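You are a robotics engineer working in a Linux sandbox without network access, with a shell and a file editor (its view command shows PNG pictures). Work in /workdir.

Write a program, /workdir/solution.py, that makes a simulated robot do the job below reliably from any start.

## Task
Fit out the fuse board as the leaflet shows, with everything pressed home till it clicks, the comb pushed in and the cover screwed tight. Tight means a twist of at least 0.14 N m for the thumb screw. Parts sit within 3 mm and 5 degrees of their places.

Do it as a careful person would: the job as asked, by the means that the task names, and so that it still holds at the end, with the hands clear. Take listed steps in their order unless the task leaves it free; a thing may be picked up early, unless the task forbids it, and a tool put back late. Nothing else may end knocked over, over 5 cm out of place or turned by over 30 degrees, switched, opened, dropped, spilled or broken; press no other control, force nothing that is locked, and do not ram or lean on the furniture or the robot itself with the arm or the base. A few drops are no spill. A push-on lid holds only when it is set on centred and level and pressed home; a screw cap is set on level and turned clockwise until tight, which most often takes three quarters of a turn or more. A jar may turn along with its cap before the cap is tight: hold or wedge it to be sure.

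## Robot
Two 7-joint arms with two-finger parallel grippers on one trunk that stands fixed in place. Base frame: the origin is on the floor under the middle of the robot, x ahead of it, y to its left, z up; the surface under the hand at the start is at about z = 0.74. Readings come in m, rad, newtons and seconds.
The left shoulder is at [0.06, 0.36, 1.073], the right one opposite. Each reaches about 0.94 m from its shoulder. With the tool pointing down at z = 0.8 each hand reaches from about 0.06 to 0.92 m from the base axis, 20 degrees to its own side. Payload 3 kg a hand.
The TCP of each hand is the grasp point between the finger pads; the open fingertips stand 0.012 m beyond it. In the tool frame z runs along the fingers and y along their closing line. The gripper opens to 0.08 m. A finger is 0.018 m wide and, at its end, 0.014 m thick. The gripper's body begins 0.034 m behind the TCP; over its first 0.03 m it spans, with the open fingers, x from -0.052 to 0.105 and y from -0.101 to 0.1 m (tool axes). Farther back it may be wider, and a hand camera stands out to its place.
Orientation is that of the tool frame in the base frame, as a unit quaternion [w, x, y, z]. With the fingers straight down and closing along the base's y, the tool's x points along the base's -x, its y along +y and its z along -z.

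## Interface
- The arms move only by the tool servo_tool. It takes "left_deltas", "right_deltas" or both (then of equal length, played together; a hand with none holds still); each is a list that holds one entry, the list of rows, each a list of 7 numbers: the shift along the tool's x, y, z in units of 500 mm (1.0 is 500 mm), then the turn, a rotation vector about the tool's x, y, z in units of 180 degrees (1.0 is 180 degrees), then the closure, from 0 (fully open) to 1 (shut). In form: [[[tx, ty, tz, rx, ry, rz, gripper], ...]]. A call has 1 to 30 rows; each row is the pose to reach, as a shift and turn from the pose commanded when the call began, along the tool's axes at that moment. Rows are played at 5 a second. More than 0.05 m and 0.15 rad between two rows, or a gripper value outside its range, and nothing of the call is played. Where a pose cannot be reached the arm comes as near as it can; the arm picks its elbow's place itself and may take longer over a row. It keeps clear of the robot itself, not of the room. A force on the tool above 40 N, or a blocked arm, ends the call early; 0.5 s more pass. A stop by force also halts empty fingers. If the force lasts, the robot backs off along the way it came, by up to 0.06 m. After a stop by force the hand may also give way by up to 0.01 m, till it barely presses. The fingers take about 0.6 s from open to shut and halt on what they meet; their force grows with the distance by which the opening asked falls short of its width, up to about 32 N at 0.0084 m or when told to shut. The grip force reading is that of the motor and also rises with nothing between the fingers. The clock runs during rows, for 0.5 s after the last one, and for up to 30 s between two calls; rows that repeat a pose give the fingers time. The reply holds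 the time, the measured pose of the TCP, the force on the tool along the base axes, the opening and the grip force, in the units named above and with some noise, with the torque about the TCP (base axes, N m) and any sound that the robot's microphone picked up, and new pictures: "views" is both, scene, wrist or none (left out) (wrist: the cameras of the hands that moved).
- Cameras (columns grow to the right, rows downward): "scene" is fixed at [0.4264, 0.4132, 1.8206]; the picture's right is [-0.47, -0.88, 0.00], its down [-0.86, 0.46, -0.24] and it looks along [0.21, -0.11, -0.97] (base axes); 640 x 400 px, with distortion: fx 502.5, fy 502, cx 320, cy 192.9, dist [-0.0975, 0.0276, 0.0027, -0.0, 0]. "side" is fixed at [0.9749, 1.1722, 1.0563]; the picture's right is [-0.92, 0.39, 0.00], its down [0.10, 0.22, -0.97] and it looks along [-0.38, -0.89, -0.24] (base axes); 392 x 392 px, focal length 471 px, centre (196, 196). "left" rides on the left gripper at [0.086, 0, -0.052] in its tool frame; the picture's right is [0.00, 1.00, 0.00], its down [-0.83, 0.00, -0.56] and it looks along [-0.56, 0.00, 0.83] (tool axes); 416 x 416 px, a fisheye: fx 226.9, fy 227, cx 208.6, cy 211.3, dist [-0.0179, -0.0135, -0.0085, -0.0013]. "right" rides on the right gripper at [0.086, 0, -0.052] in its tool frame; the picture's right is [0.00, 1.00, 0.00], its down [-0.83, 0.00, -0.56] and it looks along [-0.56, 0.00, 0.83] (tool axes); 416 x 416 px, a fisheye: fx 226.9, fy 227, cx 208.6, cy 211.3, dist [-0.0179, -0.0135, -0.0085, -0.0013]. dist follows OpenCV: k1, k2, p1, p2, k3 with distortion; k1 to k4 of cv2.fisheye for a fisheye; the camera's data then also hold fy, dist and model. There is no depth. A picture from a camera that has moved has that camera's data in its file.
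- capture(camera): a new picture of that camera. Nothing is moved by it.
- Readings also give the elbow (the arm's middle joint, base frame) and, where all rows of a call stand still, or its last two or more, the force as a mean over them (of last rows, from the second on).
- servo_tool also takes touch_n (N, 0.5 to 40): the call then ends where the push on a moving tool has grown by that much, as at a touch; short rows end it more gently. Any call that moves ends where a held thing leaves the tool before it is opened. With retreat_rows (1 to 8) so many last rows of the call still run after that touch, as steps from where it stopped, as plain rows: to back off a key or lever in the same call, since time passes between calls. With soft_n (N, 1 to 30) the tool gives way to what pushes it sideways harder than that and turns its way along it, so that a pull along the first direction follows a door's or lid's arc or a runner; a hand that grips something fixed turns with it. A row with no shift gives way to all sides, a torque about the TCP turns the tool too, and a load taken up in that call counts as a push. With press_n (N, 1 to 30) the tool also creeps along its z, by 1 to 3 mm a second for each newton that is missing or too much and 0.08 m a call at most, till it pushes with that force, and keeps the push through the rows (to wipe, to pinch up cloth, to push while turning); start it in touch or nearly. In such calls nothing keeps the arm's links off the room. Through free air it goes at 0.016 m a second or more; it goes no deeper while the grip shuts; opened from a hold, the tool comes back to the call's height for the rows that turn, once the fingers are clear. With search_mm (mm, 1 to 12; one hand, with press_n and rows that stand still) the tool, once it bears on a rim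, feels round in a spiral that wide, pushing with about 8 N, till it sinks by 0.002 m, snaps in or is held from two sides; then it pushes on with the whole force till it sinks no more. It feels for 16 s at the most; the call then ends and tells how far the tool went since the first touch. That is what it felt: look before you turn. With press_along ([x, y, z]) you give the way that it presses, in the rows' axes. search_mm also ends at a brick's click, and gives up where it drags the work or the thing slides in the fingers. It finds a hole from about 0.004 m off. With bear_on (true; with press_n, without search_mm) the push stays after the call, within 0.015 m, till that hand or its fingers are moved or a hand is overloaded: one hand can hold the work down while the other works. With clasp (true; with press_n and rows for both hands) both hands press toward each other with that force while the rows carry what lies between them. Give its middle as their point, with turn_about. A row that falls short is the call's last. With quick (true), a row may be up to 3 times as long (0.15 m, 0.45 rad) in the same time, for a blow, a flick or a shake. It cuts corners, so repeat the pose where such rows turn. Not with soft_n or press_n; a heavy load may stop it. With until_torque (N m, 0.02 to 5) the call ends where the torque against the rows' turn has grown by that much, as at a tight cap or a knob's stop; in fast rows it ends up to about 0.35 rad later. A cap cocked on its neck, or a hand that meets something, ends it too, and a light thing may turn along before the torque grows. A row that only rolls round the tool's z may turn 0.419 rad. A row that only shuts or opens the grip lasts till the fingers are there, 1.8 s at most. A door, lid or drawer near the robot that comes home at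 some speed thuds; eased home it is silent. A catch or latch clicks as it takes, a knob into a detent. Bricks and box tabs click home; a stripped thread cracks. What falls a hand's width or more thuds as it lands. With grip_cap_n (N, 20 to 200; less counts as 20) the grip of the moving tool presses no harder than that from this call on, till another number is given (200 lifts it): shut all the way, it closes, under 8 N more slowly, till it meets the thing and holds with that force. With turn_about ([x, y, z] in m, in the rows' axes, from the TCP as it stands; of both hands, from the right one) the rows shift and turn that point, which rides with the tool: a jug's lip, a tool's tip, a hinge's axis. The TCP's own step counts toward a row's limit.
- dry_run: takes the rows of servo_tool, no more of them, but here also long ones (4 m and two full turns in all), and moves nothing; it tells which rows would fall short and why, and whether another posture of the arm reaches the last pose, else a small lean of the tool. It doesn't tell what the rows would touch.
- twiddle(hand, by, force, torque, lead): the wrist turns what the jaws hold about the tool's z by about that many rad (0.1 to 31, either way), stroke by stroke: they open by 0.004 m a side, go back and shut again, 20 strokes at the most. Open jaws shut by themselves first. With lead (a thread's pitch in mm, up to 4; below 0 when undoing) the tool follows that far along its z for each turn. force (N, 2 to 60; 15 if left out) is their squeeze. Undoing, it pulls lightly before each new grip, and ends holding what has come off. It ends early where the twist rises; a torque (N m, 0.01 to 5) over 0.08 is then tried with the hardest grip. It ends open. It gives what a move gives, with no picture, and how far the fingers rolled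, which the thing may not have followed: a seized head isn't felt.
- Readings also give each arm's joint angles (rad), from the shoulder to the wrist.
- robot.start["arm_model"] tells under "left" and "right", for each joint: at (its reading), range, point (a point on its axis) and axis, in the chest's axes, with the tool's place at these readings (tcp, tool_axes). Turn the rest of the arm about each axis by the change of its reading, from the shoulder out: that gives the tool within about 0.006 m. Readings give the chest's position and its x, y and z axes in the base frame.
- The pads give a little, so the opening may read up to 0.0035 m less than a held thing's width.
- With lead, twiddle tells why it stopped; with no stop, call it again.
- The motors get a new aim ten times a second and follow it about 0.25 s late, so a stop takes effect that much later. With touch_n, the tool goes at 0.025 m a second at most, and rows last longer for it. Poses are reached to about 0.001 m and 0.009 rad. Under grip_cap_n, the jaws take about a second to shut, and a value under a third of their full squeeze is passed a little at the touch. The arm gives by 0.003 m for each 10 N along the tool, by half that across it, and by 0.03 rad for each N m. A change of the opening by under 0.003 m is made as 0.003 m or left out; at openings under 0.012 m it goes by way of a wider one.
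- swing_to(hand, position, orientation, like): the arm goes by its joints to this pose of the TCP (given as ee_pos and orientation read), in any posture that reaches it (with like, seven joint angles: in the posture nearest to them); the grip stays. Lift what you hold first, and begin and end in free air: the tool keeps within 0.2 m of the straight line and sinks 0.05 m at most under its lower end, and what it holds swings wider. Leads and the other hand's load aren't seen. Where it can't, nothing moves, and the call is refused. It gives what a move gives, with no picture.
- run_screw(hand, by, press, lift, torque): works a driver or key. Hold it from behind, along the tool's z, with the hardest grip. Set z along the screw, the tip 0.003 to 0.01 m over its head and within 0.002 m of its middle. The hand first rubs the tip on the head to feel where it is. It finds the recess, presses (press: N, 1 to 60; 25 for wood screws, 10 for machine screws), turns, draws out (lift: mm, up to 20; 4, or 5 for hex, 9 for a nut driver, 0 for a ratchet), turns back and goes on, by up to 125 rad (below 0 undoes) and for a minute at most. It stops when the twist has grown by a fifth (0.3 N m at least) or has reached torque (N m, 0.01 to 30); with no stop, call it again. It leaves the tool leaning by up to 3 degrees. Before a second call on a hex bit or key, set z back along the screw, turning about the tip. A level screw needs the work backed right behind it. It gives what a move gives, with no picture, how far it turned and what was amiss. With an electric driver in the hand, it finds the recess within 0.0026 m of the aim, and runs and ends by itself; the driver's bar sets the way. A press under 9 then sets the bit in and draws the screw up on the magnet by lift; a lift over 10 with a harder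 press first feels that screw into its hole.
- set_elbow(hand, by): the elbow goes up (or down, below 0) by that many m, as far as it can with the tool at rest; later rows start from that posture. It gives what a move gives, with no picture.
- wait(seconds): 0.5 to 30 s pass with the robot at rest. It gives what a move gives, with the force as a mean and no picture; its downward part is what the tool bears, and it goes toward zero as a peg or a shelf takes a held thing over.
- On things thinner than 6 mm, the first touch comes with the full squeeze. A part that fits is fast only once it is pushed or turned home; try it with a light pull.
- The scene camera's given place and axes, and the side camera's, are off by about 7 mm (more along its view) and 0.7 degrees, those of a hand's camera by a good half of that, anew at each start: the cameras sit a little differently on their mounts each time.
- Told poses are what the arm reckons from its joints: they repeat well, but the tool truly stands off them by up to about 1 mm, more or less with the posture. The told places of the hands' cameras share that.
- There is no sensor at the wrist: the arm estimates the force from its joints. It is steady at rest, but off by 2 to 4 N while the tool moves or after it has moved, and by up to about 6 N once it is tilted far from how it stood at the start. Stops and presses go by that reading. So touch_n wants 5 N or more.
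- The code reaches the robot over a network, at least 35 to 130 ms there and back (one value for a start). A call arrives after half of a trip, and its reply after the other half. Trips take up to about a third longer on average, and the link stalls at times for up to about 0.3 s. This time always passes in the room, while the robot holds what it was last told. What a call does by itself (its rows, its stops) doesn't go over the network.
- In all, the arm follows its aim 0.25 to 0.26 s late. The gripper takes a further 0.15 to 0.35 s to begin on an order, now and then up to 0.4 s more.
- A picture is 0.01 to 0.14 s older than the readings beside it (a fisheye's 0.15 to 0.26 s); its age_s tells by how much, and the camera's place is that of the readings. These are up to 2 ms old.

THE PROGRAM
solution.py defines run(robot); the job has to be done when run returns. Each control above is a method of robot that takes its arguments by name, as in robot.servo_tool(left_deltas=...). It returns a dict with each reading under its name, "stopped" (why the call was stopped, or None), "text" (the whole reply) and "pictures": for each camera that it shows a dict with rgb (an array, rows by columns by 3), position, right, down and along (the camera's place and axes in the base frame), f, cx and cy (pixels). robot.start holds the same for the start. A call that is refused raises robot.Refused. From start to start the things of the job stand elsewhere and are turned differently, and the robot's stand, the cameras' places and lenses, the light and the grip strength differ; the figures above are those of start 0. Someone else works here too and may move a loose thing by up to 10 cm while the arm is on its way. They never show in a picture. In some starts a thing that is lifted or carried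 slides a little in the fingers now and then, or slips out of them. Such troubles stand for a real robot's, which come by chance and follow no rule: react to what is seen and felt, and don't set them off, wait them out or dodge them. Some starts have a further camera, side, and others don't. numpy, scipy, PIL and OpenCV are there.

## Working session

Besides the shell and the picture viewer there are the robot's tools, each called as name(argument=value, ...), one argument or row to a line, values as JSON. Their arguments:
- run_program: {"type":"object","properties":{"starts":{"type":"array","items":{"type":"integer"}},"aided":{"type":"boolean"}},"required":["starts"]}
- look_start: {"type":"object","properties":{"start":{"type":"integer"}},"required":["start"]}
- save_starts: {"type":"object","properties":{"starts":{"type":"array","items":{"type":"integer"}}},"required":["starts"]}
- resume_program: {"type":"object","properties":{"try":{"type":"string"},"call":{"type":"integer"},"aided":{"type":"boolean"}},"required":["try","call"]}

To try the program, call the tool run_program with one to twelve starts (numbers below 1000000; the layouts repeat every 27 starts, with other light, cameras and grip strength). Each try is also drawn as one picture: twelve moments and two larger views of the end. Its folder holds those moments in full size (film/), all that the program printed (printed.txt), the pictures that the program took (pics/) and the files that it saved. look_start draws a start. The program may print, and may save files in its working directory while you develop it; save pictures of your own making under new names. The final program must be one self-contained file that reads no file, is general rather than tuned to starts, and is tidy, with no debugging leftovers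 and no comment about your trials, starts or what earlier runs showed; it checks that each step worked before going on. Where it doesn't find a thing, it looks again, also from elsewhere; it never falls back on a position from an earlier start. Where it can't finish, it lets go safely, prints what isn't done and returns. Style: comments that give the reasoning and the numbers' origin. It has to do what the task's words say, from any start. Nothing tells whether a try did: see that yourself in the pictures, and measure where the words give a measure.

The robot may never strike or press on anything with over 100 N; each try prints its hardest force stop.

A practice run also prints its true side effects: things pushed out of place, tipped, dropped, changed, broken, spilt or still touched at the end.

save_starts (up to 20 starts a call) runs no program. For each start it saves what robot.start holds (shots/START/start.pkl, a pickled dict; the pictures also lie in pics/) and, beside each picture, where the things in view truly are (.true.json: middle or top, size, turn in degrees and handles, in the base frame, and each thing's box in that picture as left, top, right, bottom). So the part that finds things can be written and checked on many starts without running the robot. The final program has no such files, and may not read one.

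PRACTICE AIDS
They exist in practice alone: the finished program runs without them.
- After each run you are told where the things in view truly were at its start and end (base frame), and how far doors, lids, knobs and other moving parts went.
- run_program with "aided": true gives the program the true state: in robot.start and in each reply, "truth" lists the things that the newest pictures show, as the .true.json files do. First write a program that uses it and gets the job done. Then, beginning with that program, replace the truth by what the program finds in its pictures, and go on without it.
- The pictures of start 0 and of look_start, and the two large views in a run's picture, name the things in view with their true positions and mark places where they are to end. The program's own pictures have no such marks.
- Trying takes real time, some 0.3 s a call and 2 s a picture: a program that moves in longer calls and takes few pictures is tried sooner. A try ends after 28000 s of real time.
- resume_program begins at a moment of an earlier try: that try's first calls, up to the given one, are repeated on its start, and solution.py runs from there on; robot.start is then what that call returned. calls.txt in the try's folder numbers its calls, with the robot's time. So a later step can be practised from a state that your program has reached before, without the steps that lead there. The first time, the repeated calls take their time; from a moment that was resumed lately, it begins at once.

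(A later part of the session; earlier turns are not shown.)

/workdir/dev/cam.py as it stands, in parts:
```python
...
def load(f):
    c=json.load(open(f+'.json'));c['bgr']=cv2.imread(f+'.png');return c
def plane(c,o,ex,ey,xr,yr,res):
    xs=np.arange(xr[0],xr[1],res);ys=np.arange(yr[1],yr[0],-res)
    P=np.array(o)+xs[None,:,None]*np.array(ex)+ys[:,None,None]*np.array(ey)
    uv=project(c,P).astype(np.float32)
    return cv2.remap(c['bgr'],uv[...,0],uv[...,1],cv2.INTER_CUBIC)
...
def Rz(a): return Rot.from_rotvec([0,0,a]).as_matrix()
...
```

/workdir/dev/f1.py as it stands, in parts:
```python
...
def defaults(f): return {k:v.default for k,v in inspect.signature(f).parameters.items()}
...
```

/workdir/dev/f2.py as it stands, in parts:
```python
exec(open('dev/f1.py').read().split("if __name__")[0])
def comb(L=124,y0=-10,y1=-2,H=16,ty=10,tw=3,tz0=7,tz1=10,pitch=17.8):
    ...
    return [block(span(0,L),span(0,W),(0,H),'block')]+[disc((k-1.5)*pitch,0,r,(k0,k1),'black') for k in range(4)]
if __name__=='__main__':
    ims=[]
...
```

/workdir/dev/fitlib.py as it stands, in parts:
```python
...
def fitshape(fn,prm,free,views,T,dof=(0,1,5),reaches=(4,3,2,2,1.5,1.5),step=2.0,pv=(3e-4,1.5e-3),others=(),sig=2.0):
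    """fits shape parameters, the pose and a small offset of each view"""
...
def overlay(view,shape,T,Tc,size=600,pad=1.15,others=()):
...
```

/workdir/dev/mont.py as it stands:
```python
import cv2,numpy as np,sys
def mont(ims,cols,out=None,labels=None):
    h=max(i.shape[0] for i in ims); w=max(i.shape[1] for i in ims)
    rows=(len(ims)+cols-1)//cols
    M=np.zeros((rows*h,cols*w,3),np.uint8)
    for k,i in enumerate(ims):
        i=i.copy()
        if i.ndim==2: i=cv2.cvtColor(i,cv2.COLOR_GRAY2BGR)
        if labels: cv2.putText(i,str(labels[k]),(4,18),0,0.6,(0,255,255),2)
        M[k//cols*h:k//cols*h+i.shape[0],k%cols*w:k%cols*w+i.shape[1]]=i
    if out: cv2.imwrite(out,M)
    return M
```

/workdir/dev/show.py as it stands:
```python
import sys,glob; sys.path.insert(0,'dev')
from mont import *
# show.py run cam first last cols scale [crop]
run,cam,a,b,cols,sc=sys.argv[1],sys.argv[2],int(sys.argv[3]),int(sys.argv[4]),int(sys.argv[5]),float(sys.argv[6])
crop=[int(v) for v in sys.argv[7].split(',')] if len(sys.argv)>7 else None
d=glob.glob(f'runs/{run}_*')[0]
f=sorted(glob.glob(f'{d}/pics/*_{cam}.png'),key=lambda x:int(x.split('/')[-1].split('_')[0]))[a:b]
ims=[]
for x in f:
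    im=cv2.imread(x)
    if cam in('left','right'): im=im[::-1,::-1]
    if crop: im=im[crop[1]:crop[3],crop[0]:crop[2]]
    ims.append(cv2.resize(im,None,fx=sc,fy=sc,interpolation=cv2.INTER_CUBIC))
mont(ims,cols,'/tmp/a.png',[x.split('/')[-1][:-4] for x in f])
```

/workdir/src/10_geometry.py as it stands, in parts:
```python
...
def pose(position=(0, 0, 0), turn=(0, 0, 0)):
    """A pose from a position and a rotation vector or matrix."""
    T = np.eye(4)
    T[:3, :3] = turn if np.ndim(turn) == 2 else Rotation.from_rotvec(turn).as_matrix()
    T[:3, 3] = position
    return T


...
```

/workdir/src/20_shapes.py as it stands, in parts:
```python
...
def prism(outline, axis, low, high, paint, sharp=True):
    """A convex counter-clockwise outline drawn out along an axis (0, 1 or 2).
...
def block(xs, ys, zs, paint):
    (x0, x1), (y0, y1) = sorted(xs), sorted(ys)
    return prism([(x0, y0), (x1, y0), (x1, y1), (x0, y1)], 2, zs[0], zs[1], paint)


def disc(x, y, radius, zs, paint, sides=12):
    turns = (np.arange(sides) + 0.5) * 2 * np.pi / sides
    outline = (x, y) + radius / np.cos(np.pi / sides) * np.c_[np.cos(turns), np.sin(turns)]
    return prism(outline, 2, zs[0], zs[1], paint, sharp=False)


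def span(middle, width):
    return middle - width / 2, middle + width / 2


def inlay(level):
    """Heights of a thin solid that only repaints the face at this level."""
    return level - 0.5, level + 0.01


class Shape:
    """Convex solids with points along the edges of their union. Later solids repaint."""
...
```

View /tmp/a.png

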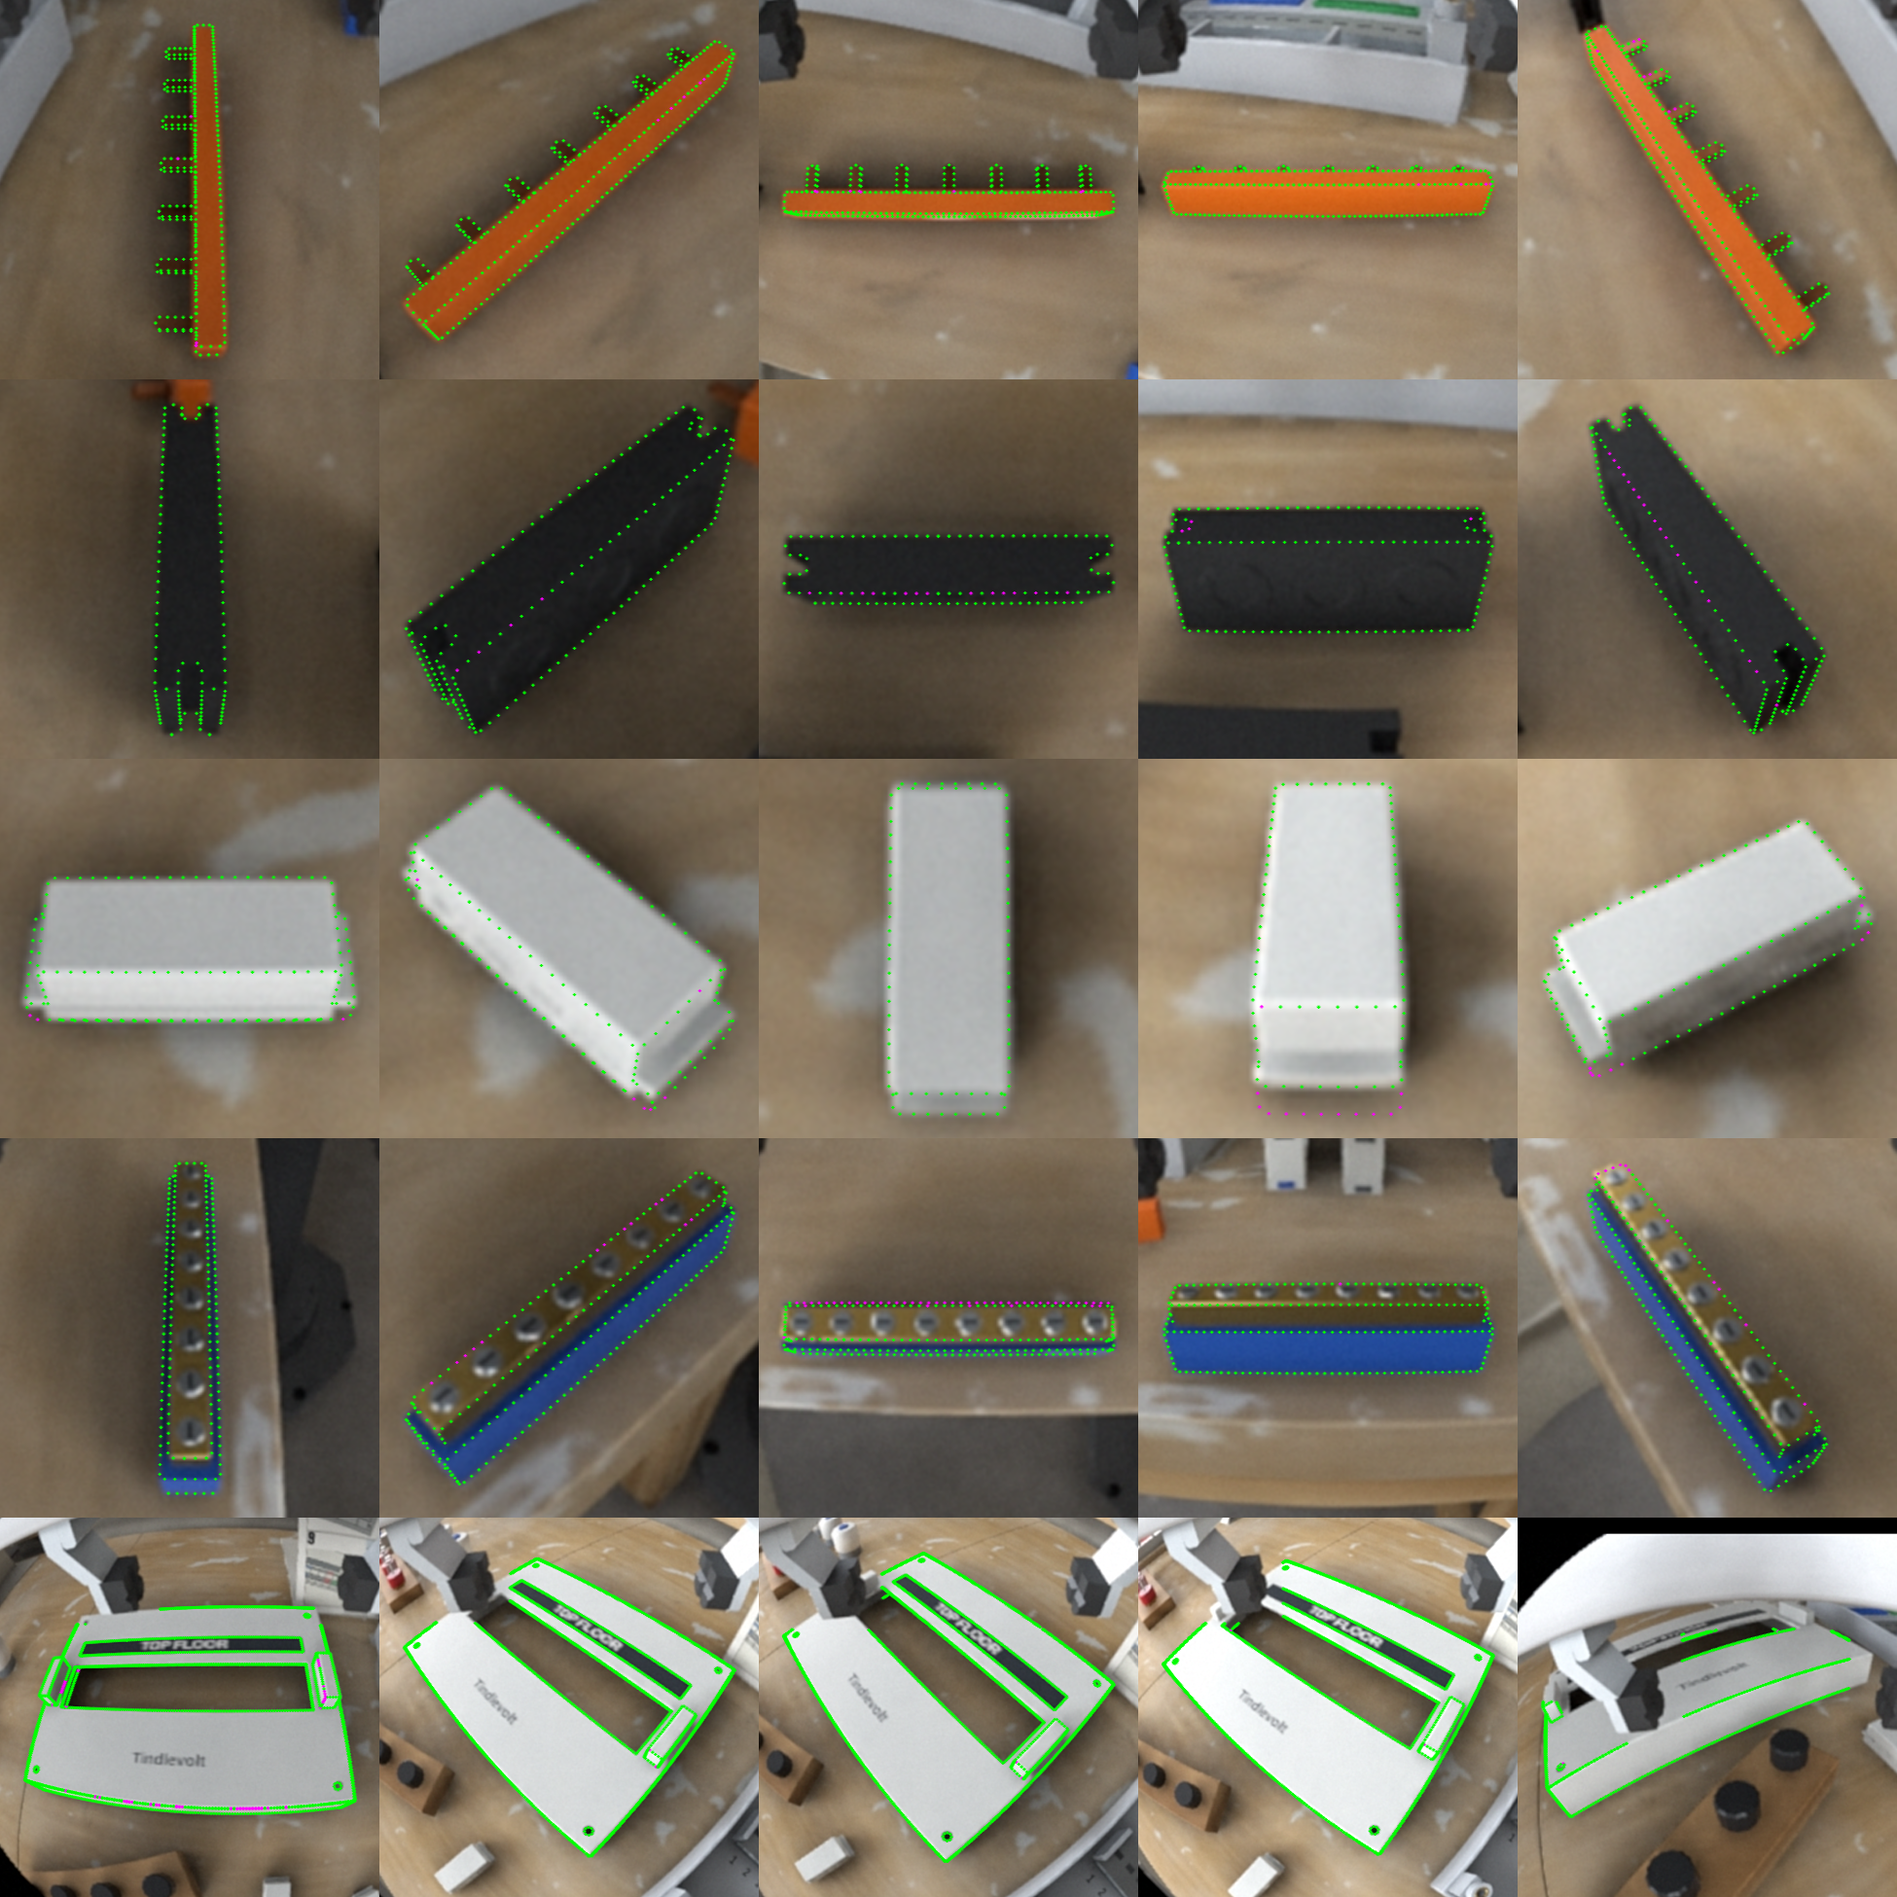

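run_program(
  starts=[0],
)

```text
start 0: the program ran to its end; ended at 78 s after 47 calls; force stops 0; side effects: none; picture: runs/007_start0/film.png
truly, at the start (base frame, m): fuse board box middle [0.682, 0.244, 0.771], turned -140.0 degrees; comb busbar middle [0.517, 0.317, 0.748], turned -125.0 degrees; cable entry plate middle [0.564, 0.456, 0.753], turned -135.0 degrees; cable entry plate middle [0.584, 0.407, 0.753], turned -134.0 degrees; fuse board cover middle [0.914, 0.468, 0.763], turned -132.0 degrees; red main switch middle [0.603, -0.042, 0.778], turned -117.0 degrees; blue residual current switch middle [0.571, 0.091, 0.778], turned -140.0 degrees; yellow twenty-five amp breaker middle [0.425, 0.068, 0.778], turned -129.0 degrees; blue twenty amp breaker middle [0.502, 0.18, 0.778], turned -132.0 degrees; grey sixteen amp breaker middle [0.389, -0.031, 0.778], turned -149.0 degrees; grey sixteen amp breaker middle [0.473, 0.157, 0.778], turned -135.0 degrees; red ten amp breaker middle [0.515, 0.044, 0.778], turned -134.0 degrees; green six amp breaker middle [0.51, -0.071, 0.778], turned -169.0 degrees; blue neutral bar middle [0.379, 0.27, 0.752], turned -134.0 degrees; green earth bar middle [0.318, 0.084, 0.752], turned -106.0 degrees; blanking plug middle [0.67, 0.487, 0.748], turned -116.0 degrees
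truly, at the end (base frame, m): fuse board box middle [0.682, 0.244, 0.771], turned -140.0 degrees; comb busbar middle [0.517, 0.317, 0.748], turned -125.0 degrees; cable entry plate middle [0.564, 0.456, 0.753], turned -135.0 degrees; cable entry plate middle [0.584, 0.407, 0.753], turned -134.0 degrees; fuse board cover middle [0.914, 0.468, 0.763], turned -132.0 degrees; red main switch middle [0.603, -0.042, 0.778], turned -117.0 degrees; blue residual current switch middle [0.571, 0.091, 0.778], turned -140.0 degrees; yellow twenty-five amp breaker middle [0.425, 0.068, 0.778], turned -129.0 degrees; blue twenty amp breaker middle [0.502, 0.18, 0.778], turned -132.0 degrees; grey sixteen amp breaker middle [0.389, -0.031, 0.778], turned -149.0 degrees; grey sixteen amp breaker middle [0.473, 0.157, 0.778], turned -135.0 degrees; red ten amp breaker middle [0.515, 0.044, 0.778], turned -134.0 degrees; green six amp breaker middle [0.51, -0.071, 0.778], turned -169.0 degrees; blue neutral bar middle [0.379, 0.27, 0.752], turned -134.0 degrees; green earth bar middle [0.318, 0.084, 0.752], turned -106.0 degrees; blanking plug middle [0.67, 0.487, 0.748], turned -116.0 degrees
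08 q [0.246 0.208 0.321 2.107 0.176 1.215 0.482] None
left t46.5 p [0.4951 0.1858 0.9494] err [-0.  -0.4 -0.6] rot 0.005 f [-1.9 -2.7  0.7] o 0.08 q [ 0.192 -0.115  0.199  2.639  0.286  0.384 -0.6  ] None
left t48.1 p [0.4952 0.186  0.844 ] err [ 0.1 -0.2  0. ] rot 0.007 f [-1.5 -0.9  0.9] o 0.08 q [ 0.168  0.201  0.258  2.63   0.435  0.077 -0.742] None
left t49.5 p [0.4948 0.1863 0.9502] err [-0.4  0.3  0.2] rot 0.004 f [-0.5 -0.7  0.3] o 0.08 q [ 0.192 -0.119  0.197  2.639  0.293  0.389 -0.597] None
left t52.7 p [0.5587 0.1506 0.9495] err [-0.1 -0.2 -0.5] rot 0.006 f [-1.3  0.  -0.6] o 0.08 q [ 0.202  0.183  0.159  2.155  0.161  0.901 -2.192] None
left t54.1 p [0.5592 0.1504 0.8663] err [ 0.4 -0.4  0.2] rot 0.007 f [-1.6 -1.   0.8] o 0.08 q [ 0.208  0.339  0.161  2.19   0.145  0.705 -2.194] None
left t55.6 p [0.5581 0.1511 1.0167] err [-1.1  0.7  0.4] rot 0.002 f [-0.5 -1.9 -0.4] o 0.08 q [ 0.182  0.082  0.176  2.1    0.152  1.049 -2.164] None
left t59.9 p [0.5016 0.5003 0.9989] err [ 1.6  0.3 -1.1] rot 0.003 f [-0.6 -1.9  1. ] o 0.08 q [-0.253 -0.155 -0.054  2.447 -0.012  0.85  -0.297] None
right t61.5 p [ 0.3499 -0.4996  1.0501] err [-0.9  0.5  0.5] rot 0.000 f [-0.5 -0.9 -0.2] o 0.08 q [-0.052 -0.759 -0.379  2.766 -0.288  1.115 -0.204] None
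right t65.2 p [ 0.5844 -0.0798  0.9494] err [-0.4 -2.1 -0.6] rot 0.005 f [ 2.8  2.  -0.7] o 0.08 q [ 1.473  0.377 -1.058  2.258  1.71   0.696 -1.991] None
right t67.6 p [ 0.5859 -0.076   0.8259] err [1.1 1.7 0.1] rot 0.006 f [1.  1.3 0.2] o 0.08 q [ 1.29   0.703 -0.862  2.189  2.068  0.859 -2.217] None
right t68.9 p [ 0.5855 -0.0752  0.9501] err [-0.4  0.8  0.1] rot 0.003 f [ 1.6  0.8 -0.5] o 0.08 q [ 1.464  0.377 -1.044  2.251  1.719  0.691 -1.991] None
right t70.5 p [ 0.5163 -0.1107  0.95  ] err [-0.6 -0.3  0. ] rot 0.007 f [ 1.7  2.  -0.6] o 0.08 q [ 1.393  0.257 -1.122  2.32   1.244  1.098 -2.3  ] None
right t72.2 p [ 0.5168 -0.1099  0.8259] err [-0.1  0.5  0.1] rot 0.008 f [ 1.4  1.9 -0.4] o 0.08 q [ 1.171  0.623 -0.885  2.258  1.573  1.213 -2.553] None
right t73.5 p [ 0.5169 -0.1091  0.9499] err [ 0.1  0.8 -0.1] rot 0.003 f [ 1.1  1.1 -1.1] o 0.08 q [ 1.389  0.264 -1.121  2.316  1.258  1.107 -2.299] None
right t75.7 p [ 0.4834 -0.0942  0.9495] err [ 0.6 -0.4 -0.5] rot 0.006 f [ 2.8  1.  -1.2] o 0.08 q [ 1.67   0.056 -0.967  2.433  2.168  0.044 -2.138] None
right t77.3 p [ 0.4822 -0.0946  0.8298] err [-0.6 -0.8  0.7] rot 0.002 f [ 1.6  1.1 -0.2] o 0.08 q [ 1.646  0.546 -0.951  2.436  2.456  0.463 -2.166] None
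```

```bash
cd /workdir; python3 dev/show.py 007 right 1 4 3 2.5 90,100,330,320; cp /tmp/a.png /tmp/b.png;  python3 dev/show.py 007 left 1 15 5 1.6 90,100,330,320
```

```text
(no output)
```

View /tmp/b.png

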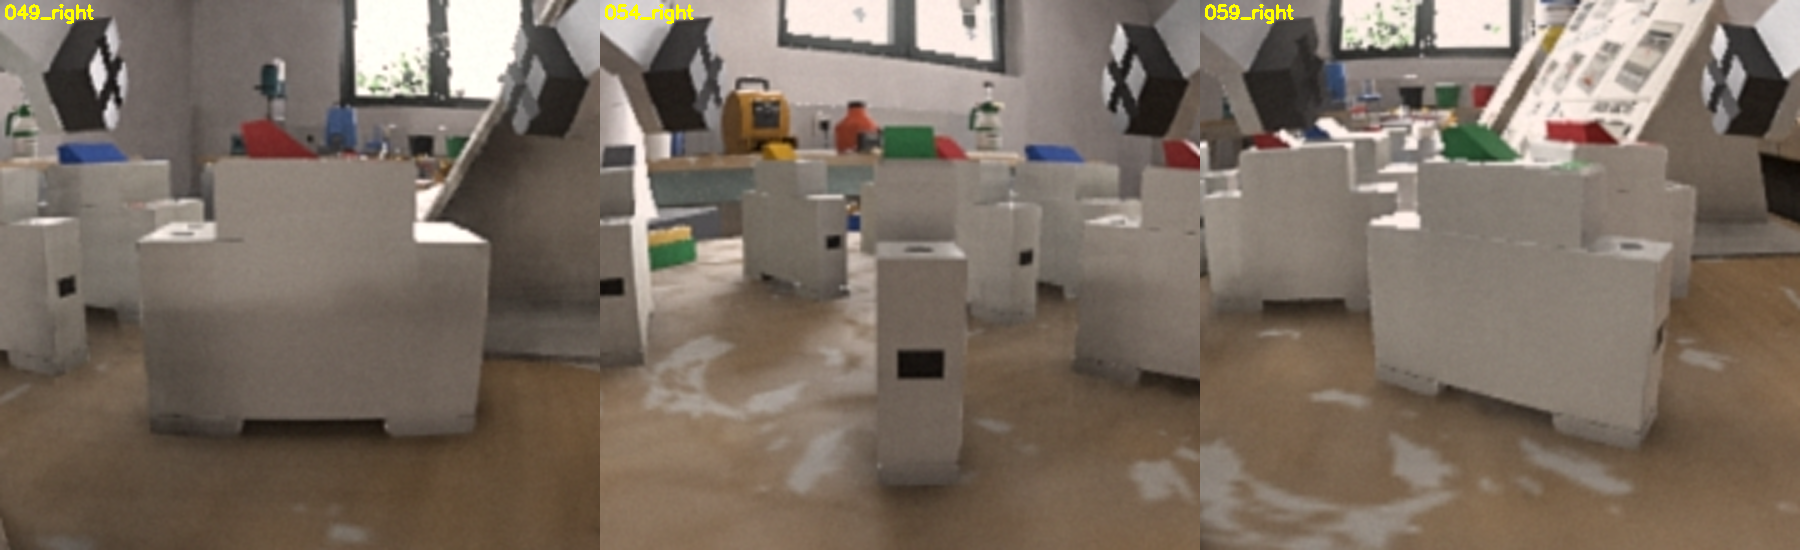

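View /tmp/a.png

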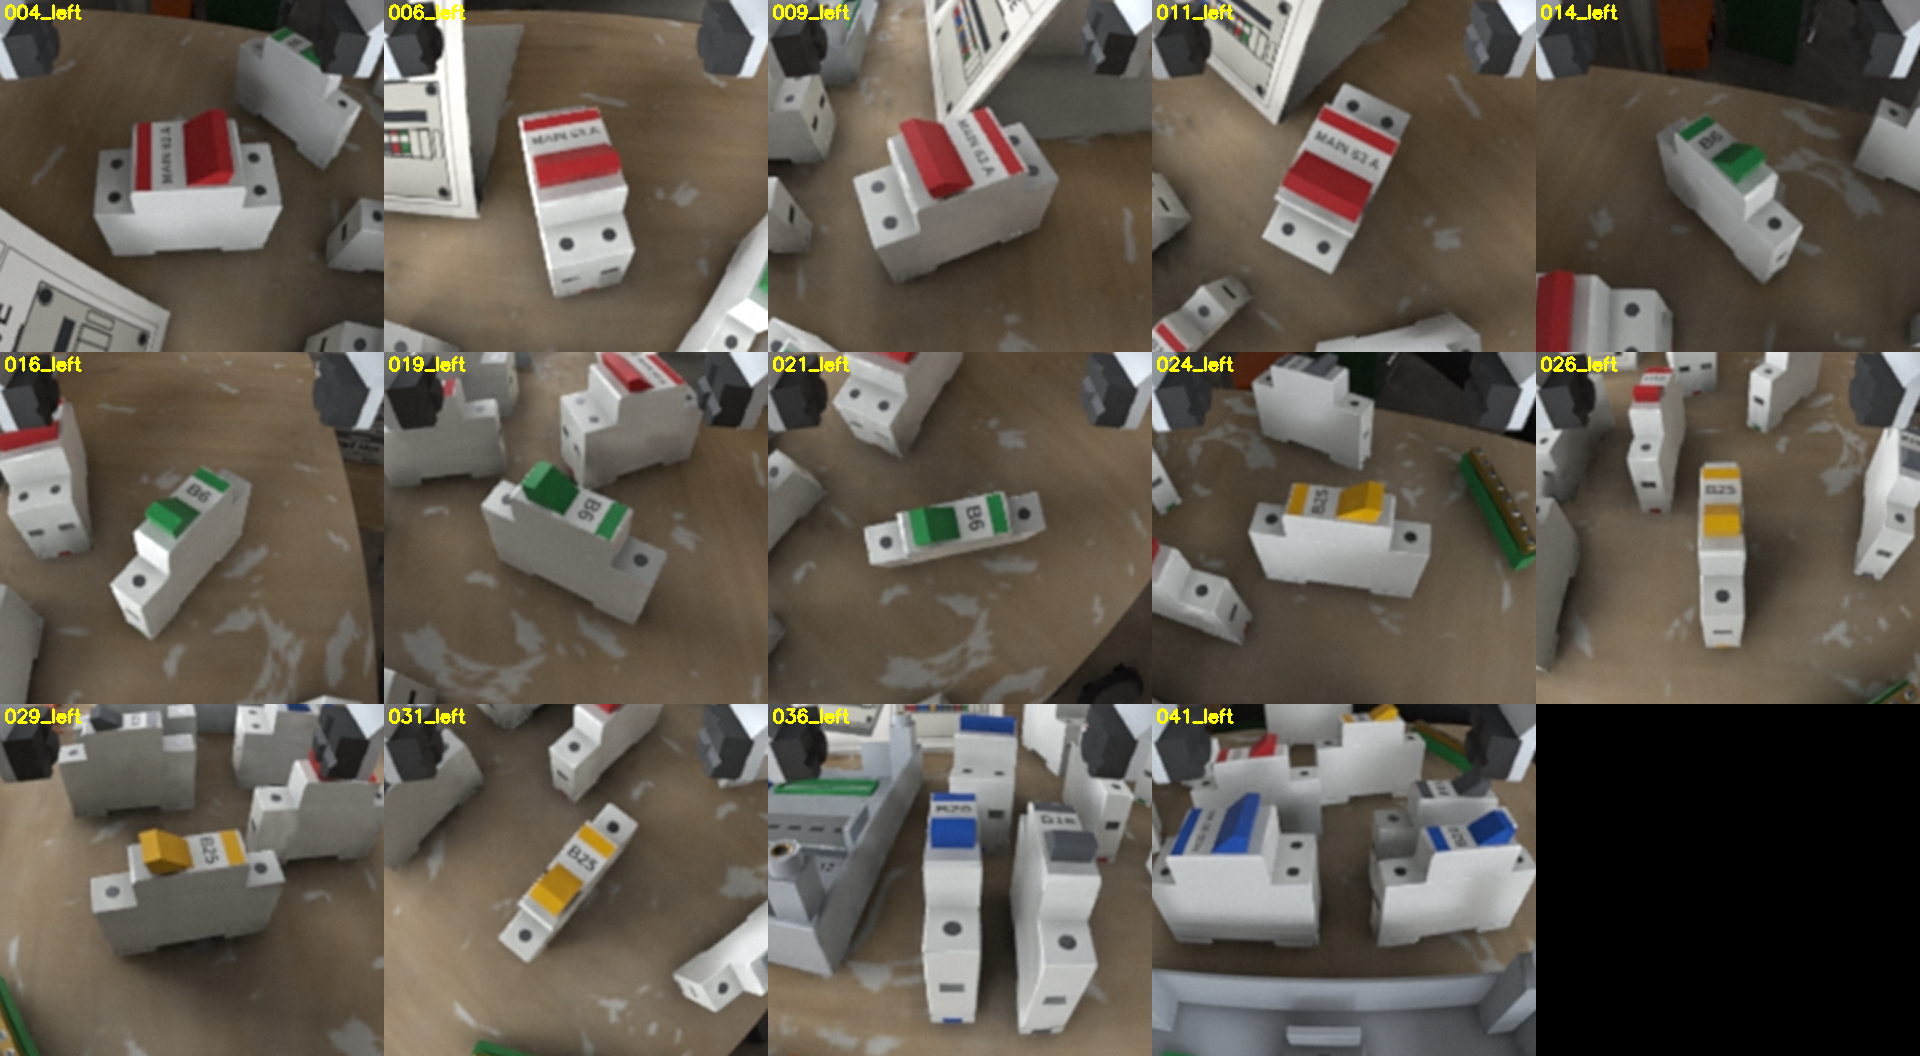

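```bash
cd /workdir; cat > dev/f3.py <<'E'
exec(open('dev/f2.py').read().split("if __name__")[0])
def mk(col,n):
  def brk(W=17.8*n-0.4,L=82,h=50,nl=44,H=68,sw=36,sd=4,t0=-15,t1=0,t2=-10,t3=-16,tz=76,tw=17.8*n-3,s0=15,s1=21,stw=17.8*n-1.5,hy=32,hr=3,oz0=24,oz1=30,ow=9):
    S=[block(span(0,W),span(0,L),(sd,h),'white'),block(span(0,W),span(0,nl),(h,H),'white')]
    S+=[block(span(0,W),(s*sw/2,s*L/2),(0,sd),'white') for s in(-1,1)]
    S+=[prism([(t0,H),(t1,H),(t2,tz),(t3,tz)],0,-tw/2,tw/2,col),block(span(0,stw),(s0,s1),inlay(H),col)]
    for k in range(n):
        x=(k-(n-1)/2)*17.8
        for s in(-1,1): S+=[disc(x,s*hy,hr,inlay(h),'grey',8),block(span(x,ow),(s*(L/2-.5),s*(L/2+.01)),(oz0,oz1),'grey')]
    return S
  return brk
if __name__=='__main__':
    ims=[]
    for fn,views,T,fixed in [(mk('red',2),V('007',4,6,9,11,19),(.603,-.042,-117),()),(mk('green',1),V('007',14,16,19,21,4),(.51,-.071,-169),()),(mk('yellow',1),V('007',24,26,29,31,41),(.425,.068,-129),()),(rack,V('006',109,113,118,122,127),(.8215,.628,71),())]:
        p=defaults(fn);print(fn.__name__)
        p,T,cams=fitshape(fn,p,[k for k in p if k not in fixed],views,pose((T[0],T[1],.7402),(0,0,T[2]*DEG)),reaches=(6,6,4,4,4,3,3,2,2,2,1.5,1.5),step=1.5)
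        sh=Shape(fn(**p),2);ims+=[overlay(views[i],sh,T,cams[i],390) for i in range(5)]
    mont(ims,5,'/tmp/a.png')
E
python3 dev/f3.py
```

```text
Traceback (most recent call last):
  File "/workdir/dev/f3.py", line 1, in <module>
    exec(open('dev/f2.py').read().split("if __name__")[0])
    ~~~~^^^^^^^^^^^^^^^^^^^^^^^^^^^^^^^^^^^^^^^^^^^^^^^^^^
  File "<string>", line 1
    exec(open('dev/f1.py').read().split("
                                        ^
SyntaxError: unterminated string literal (detected at line 1)
```

View /tmp/a.png

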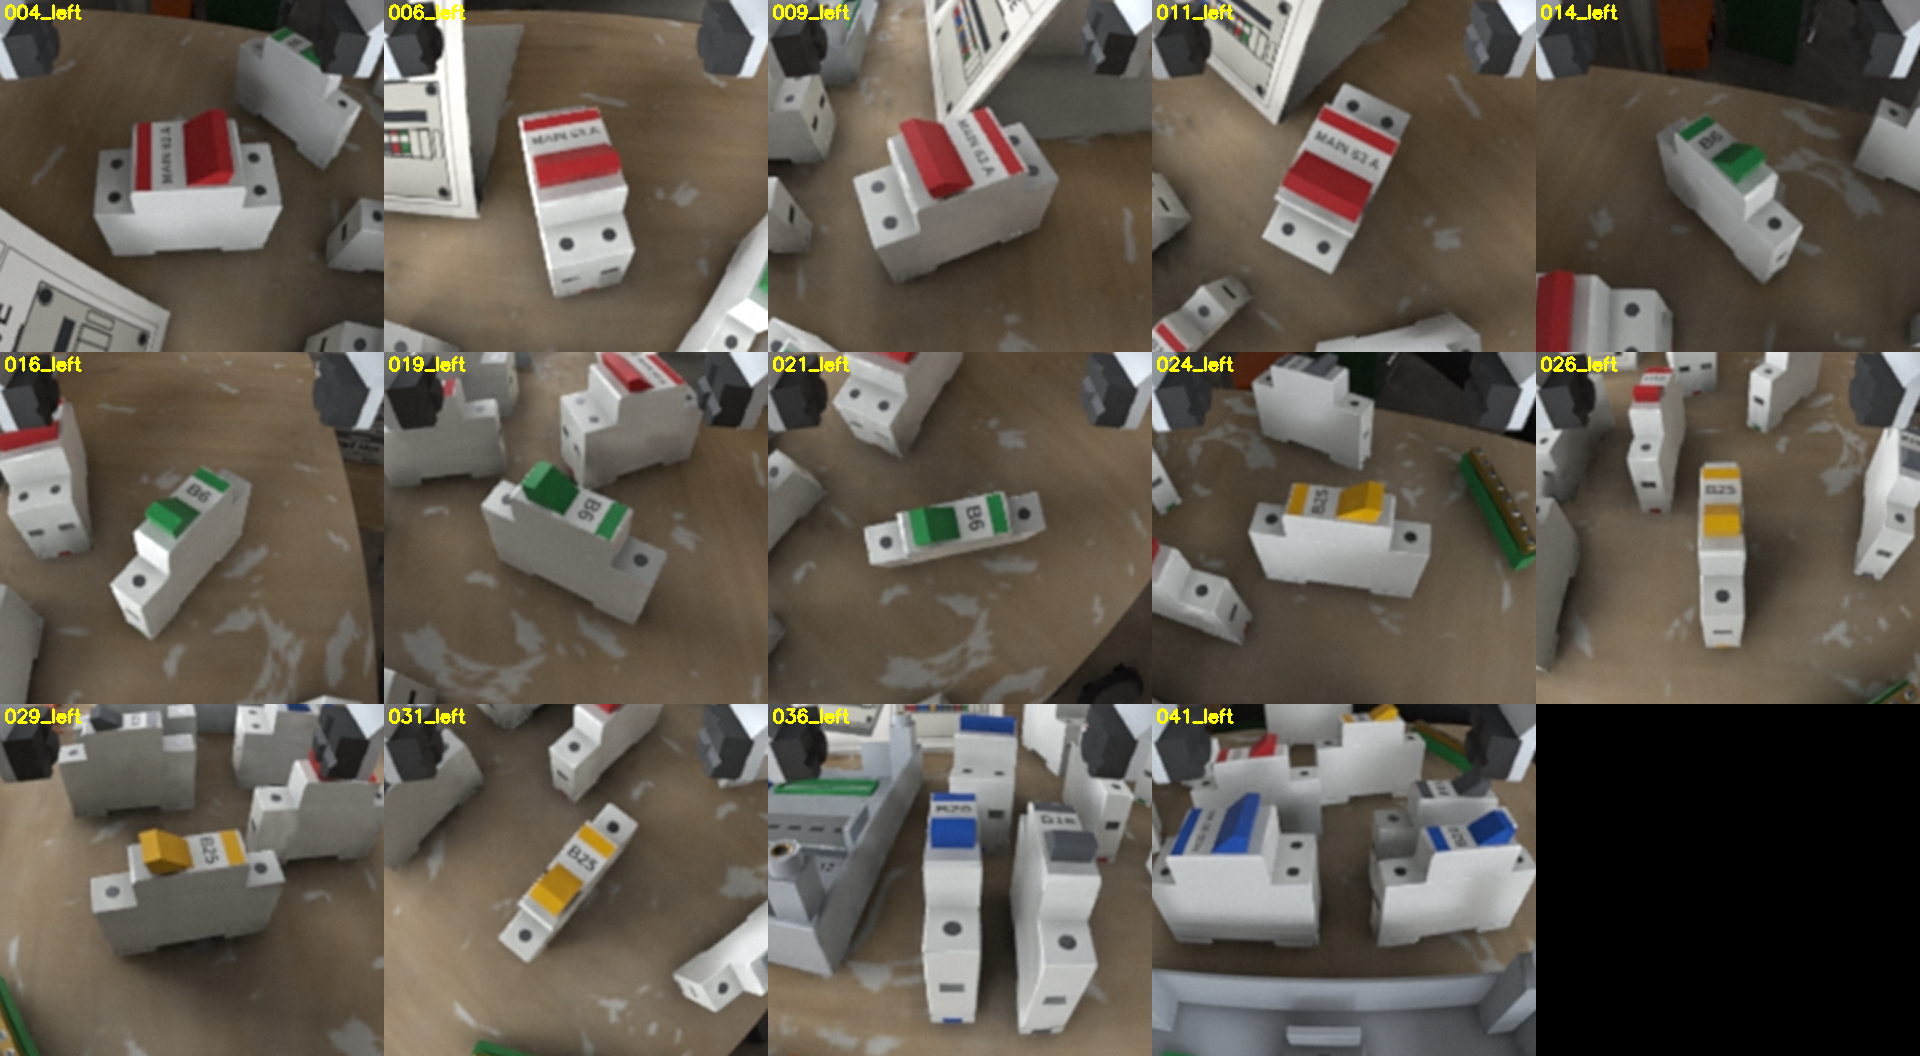

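```bash
cd /workdir; sed -i '1s/.*/from f1 import */' dev/f2.py; sed -i '1s/.*/from f2 import */' dev/f3.py; python3 dev/f3.py
```

```text
brk
W=35.38(0.09), L=81.83(0.13), h=49.13(0.17), nl=44.83(0.12), H=67.16(0.16), sw=35.81(0.42), sd=5.13(0.27), t0=-14.76(0.12), t1=0.83(0.07), t2=-10.07(0.38), t3=-16.76(0.08), tz=75.45(0.21), tw=30.81(0.12), s0=14.34(0.08), s1=20.26(0.08), stw=32.97(0.32), hy=31.95(0.10), hr=2.68(0.06), oz0=24.66(0.59), oz1=31.14(0.52), ow=8.52(0.59)
pose [ 0.6033 -0.0424  0.7402] -117.24 rms 0.29 view offs [0.11 0.08 0.1  0.61 0.74 0.27]
brk
W=17.38(0.08), L=81.72(0.13), h=49.23(0.19), nl=44.87(0.14), H=67.32(0.17), sw=35.82(0.48), sd=5.08(0.28), t0=-14.39(0.16), t1=0.79(0.11), t2=-9.65(0.27), t3=-16.79(0.13), tz=75.14(0.25), tw=13.08(0.13), s0=14.21(0.11), s1=20.13(0.11), stw=15.39(0.26), hy=31.94(0.13), hr=2.66(0.09), oz0=23.39(1.12), oz1=31.77(1.10), ow=9.46(0.96)
pose [ 0.5092 -0.0711  0.7402] -168.67 rms 0.305 view offs [0.14 0.08 0.09 0.79 0.7  0.46]
brk
W=17.45(0.08), L=81.79(0.14), h=49.34(0.18), nl=44.81(0.14), H=67.43(0.16), sw=36.33(0.40), sd=5.31(0.25), t0=-14.71(0.19), t1=0.80(0.11), t2=-9.92(0.50), t3=-16.63(0.11), tz=75.28(0.25), tw=12.72(0.12), s0=14.27(0.11), s1=20.18(0.11), stw=14.88(0.29), hy=31.93(0.12), hr=2.66(0.09), oz0=24.79(0.96), oz1=31.24(0.89), ow=8.83(1.98)
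pose [0.4249 0.068  0.7402] -129.28 rms 0.353 view offs [0.08 0.11 0.05 0.83 0.57 0.12]
rack
L=163.87(0.46), W=43.93(0.15), H=20.58(0.26), pitch=42.06(0.08), r=9.77(0.03), k0=25.19(0.25), k1=36.38(0.23)
pose [0.8219 0.6293 0.7402] 70.01 rms 0.297 view offs [0.1  0.12 0.11 0.55 0.42 0.32]
```

View /tmp/a.png

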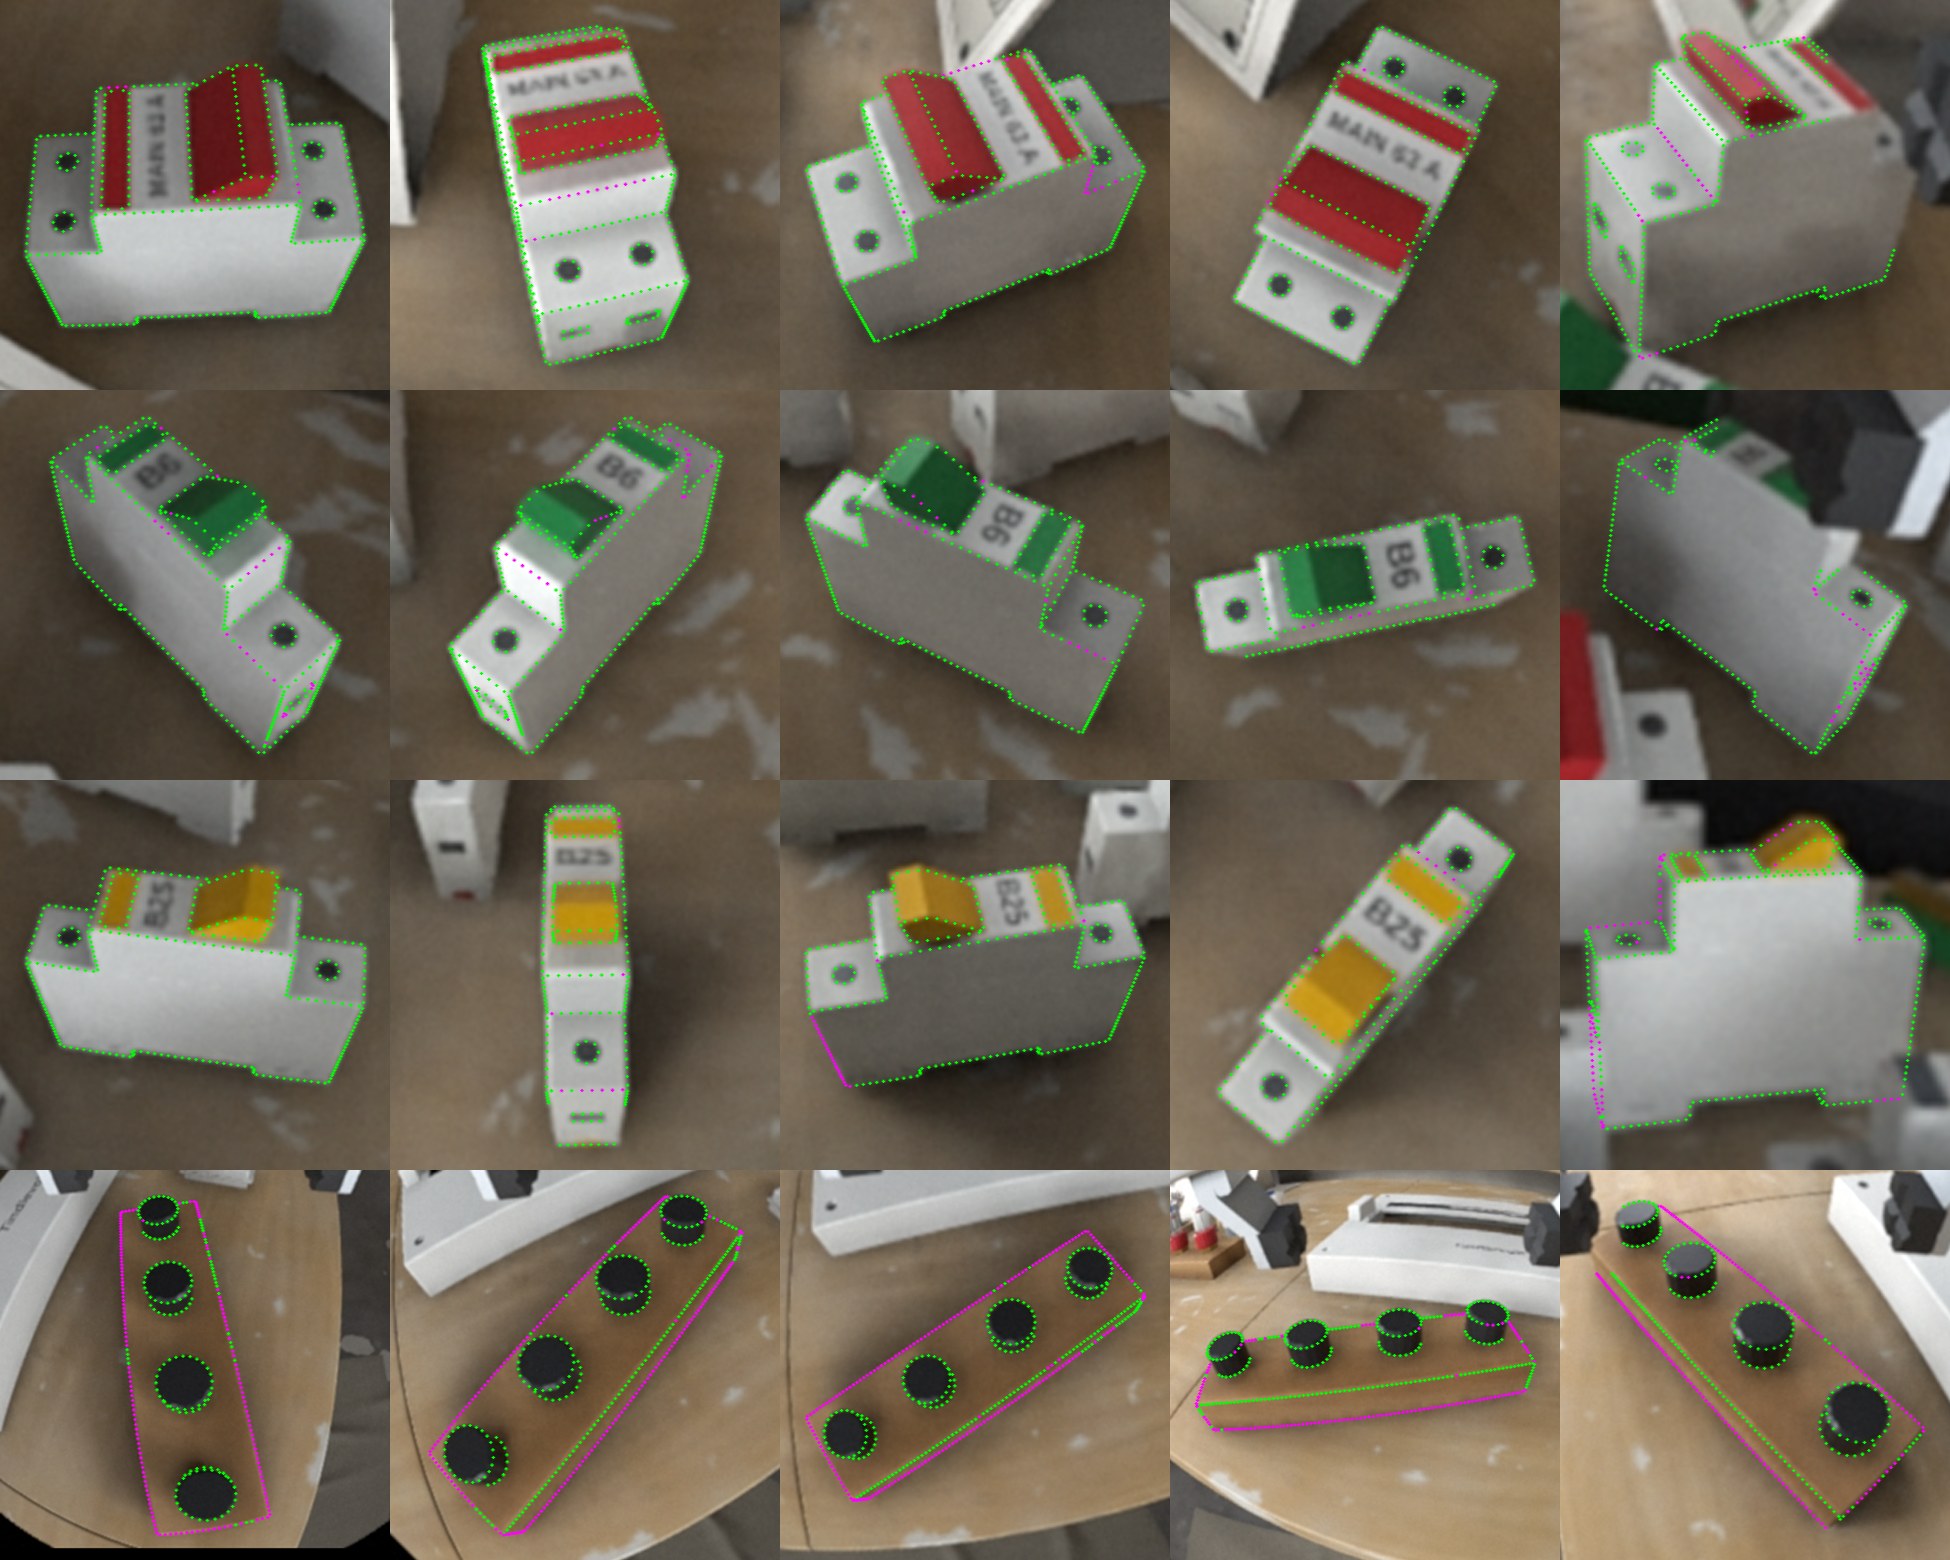

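```bash
cd /workdir; cat > dev/o2.py <<'E'
import sys,glob; sys.path.insert(0,'dev')
from cam import *; from mont import *
ims=[]
for s in range(27):
    c=load(f'shots/{s}/pics/000_scene')
    b=[t for t in json.load(open(f'shots/{s}/pics/000_scene.true.json'))['things'] if t['name']=='fuse board box'][0]
    B=Rz(np.radians(b['yaw']));o=np.array(b['centre'][:2]+[.745])
    xr,yr,res=(-.3,.3),(.03,.22),.001
    im=plane(c,o,B[:,0],B[:,1],xr,yr,res)
    for y in(.095,.15,.2): cv2.line(im,(0,int((yr[1]-y)/res)),(600,int((yr[1]-y)/res)),(0,0,255),1)
    for x in(-.13,0,.13): cv2.line(im,(int((x-xr[0])/res),0),(int((x-xr[0])/res),190),(0,0,255),1)
    ims.append(im)
mont(ims,3,'/tmp/a.png',list(range(27)))
E
python3 dev/o2.py
```

```text
(no output)
```

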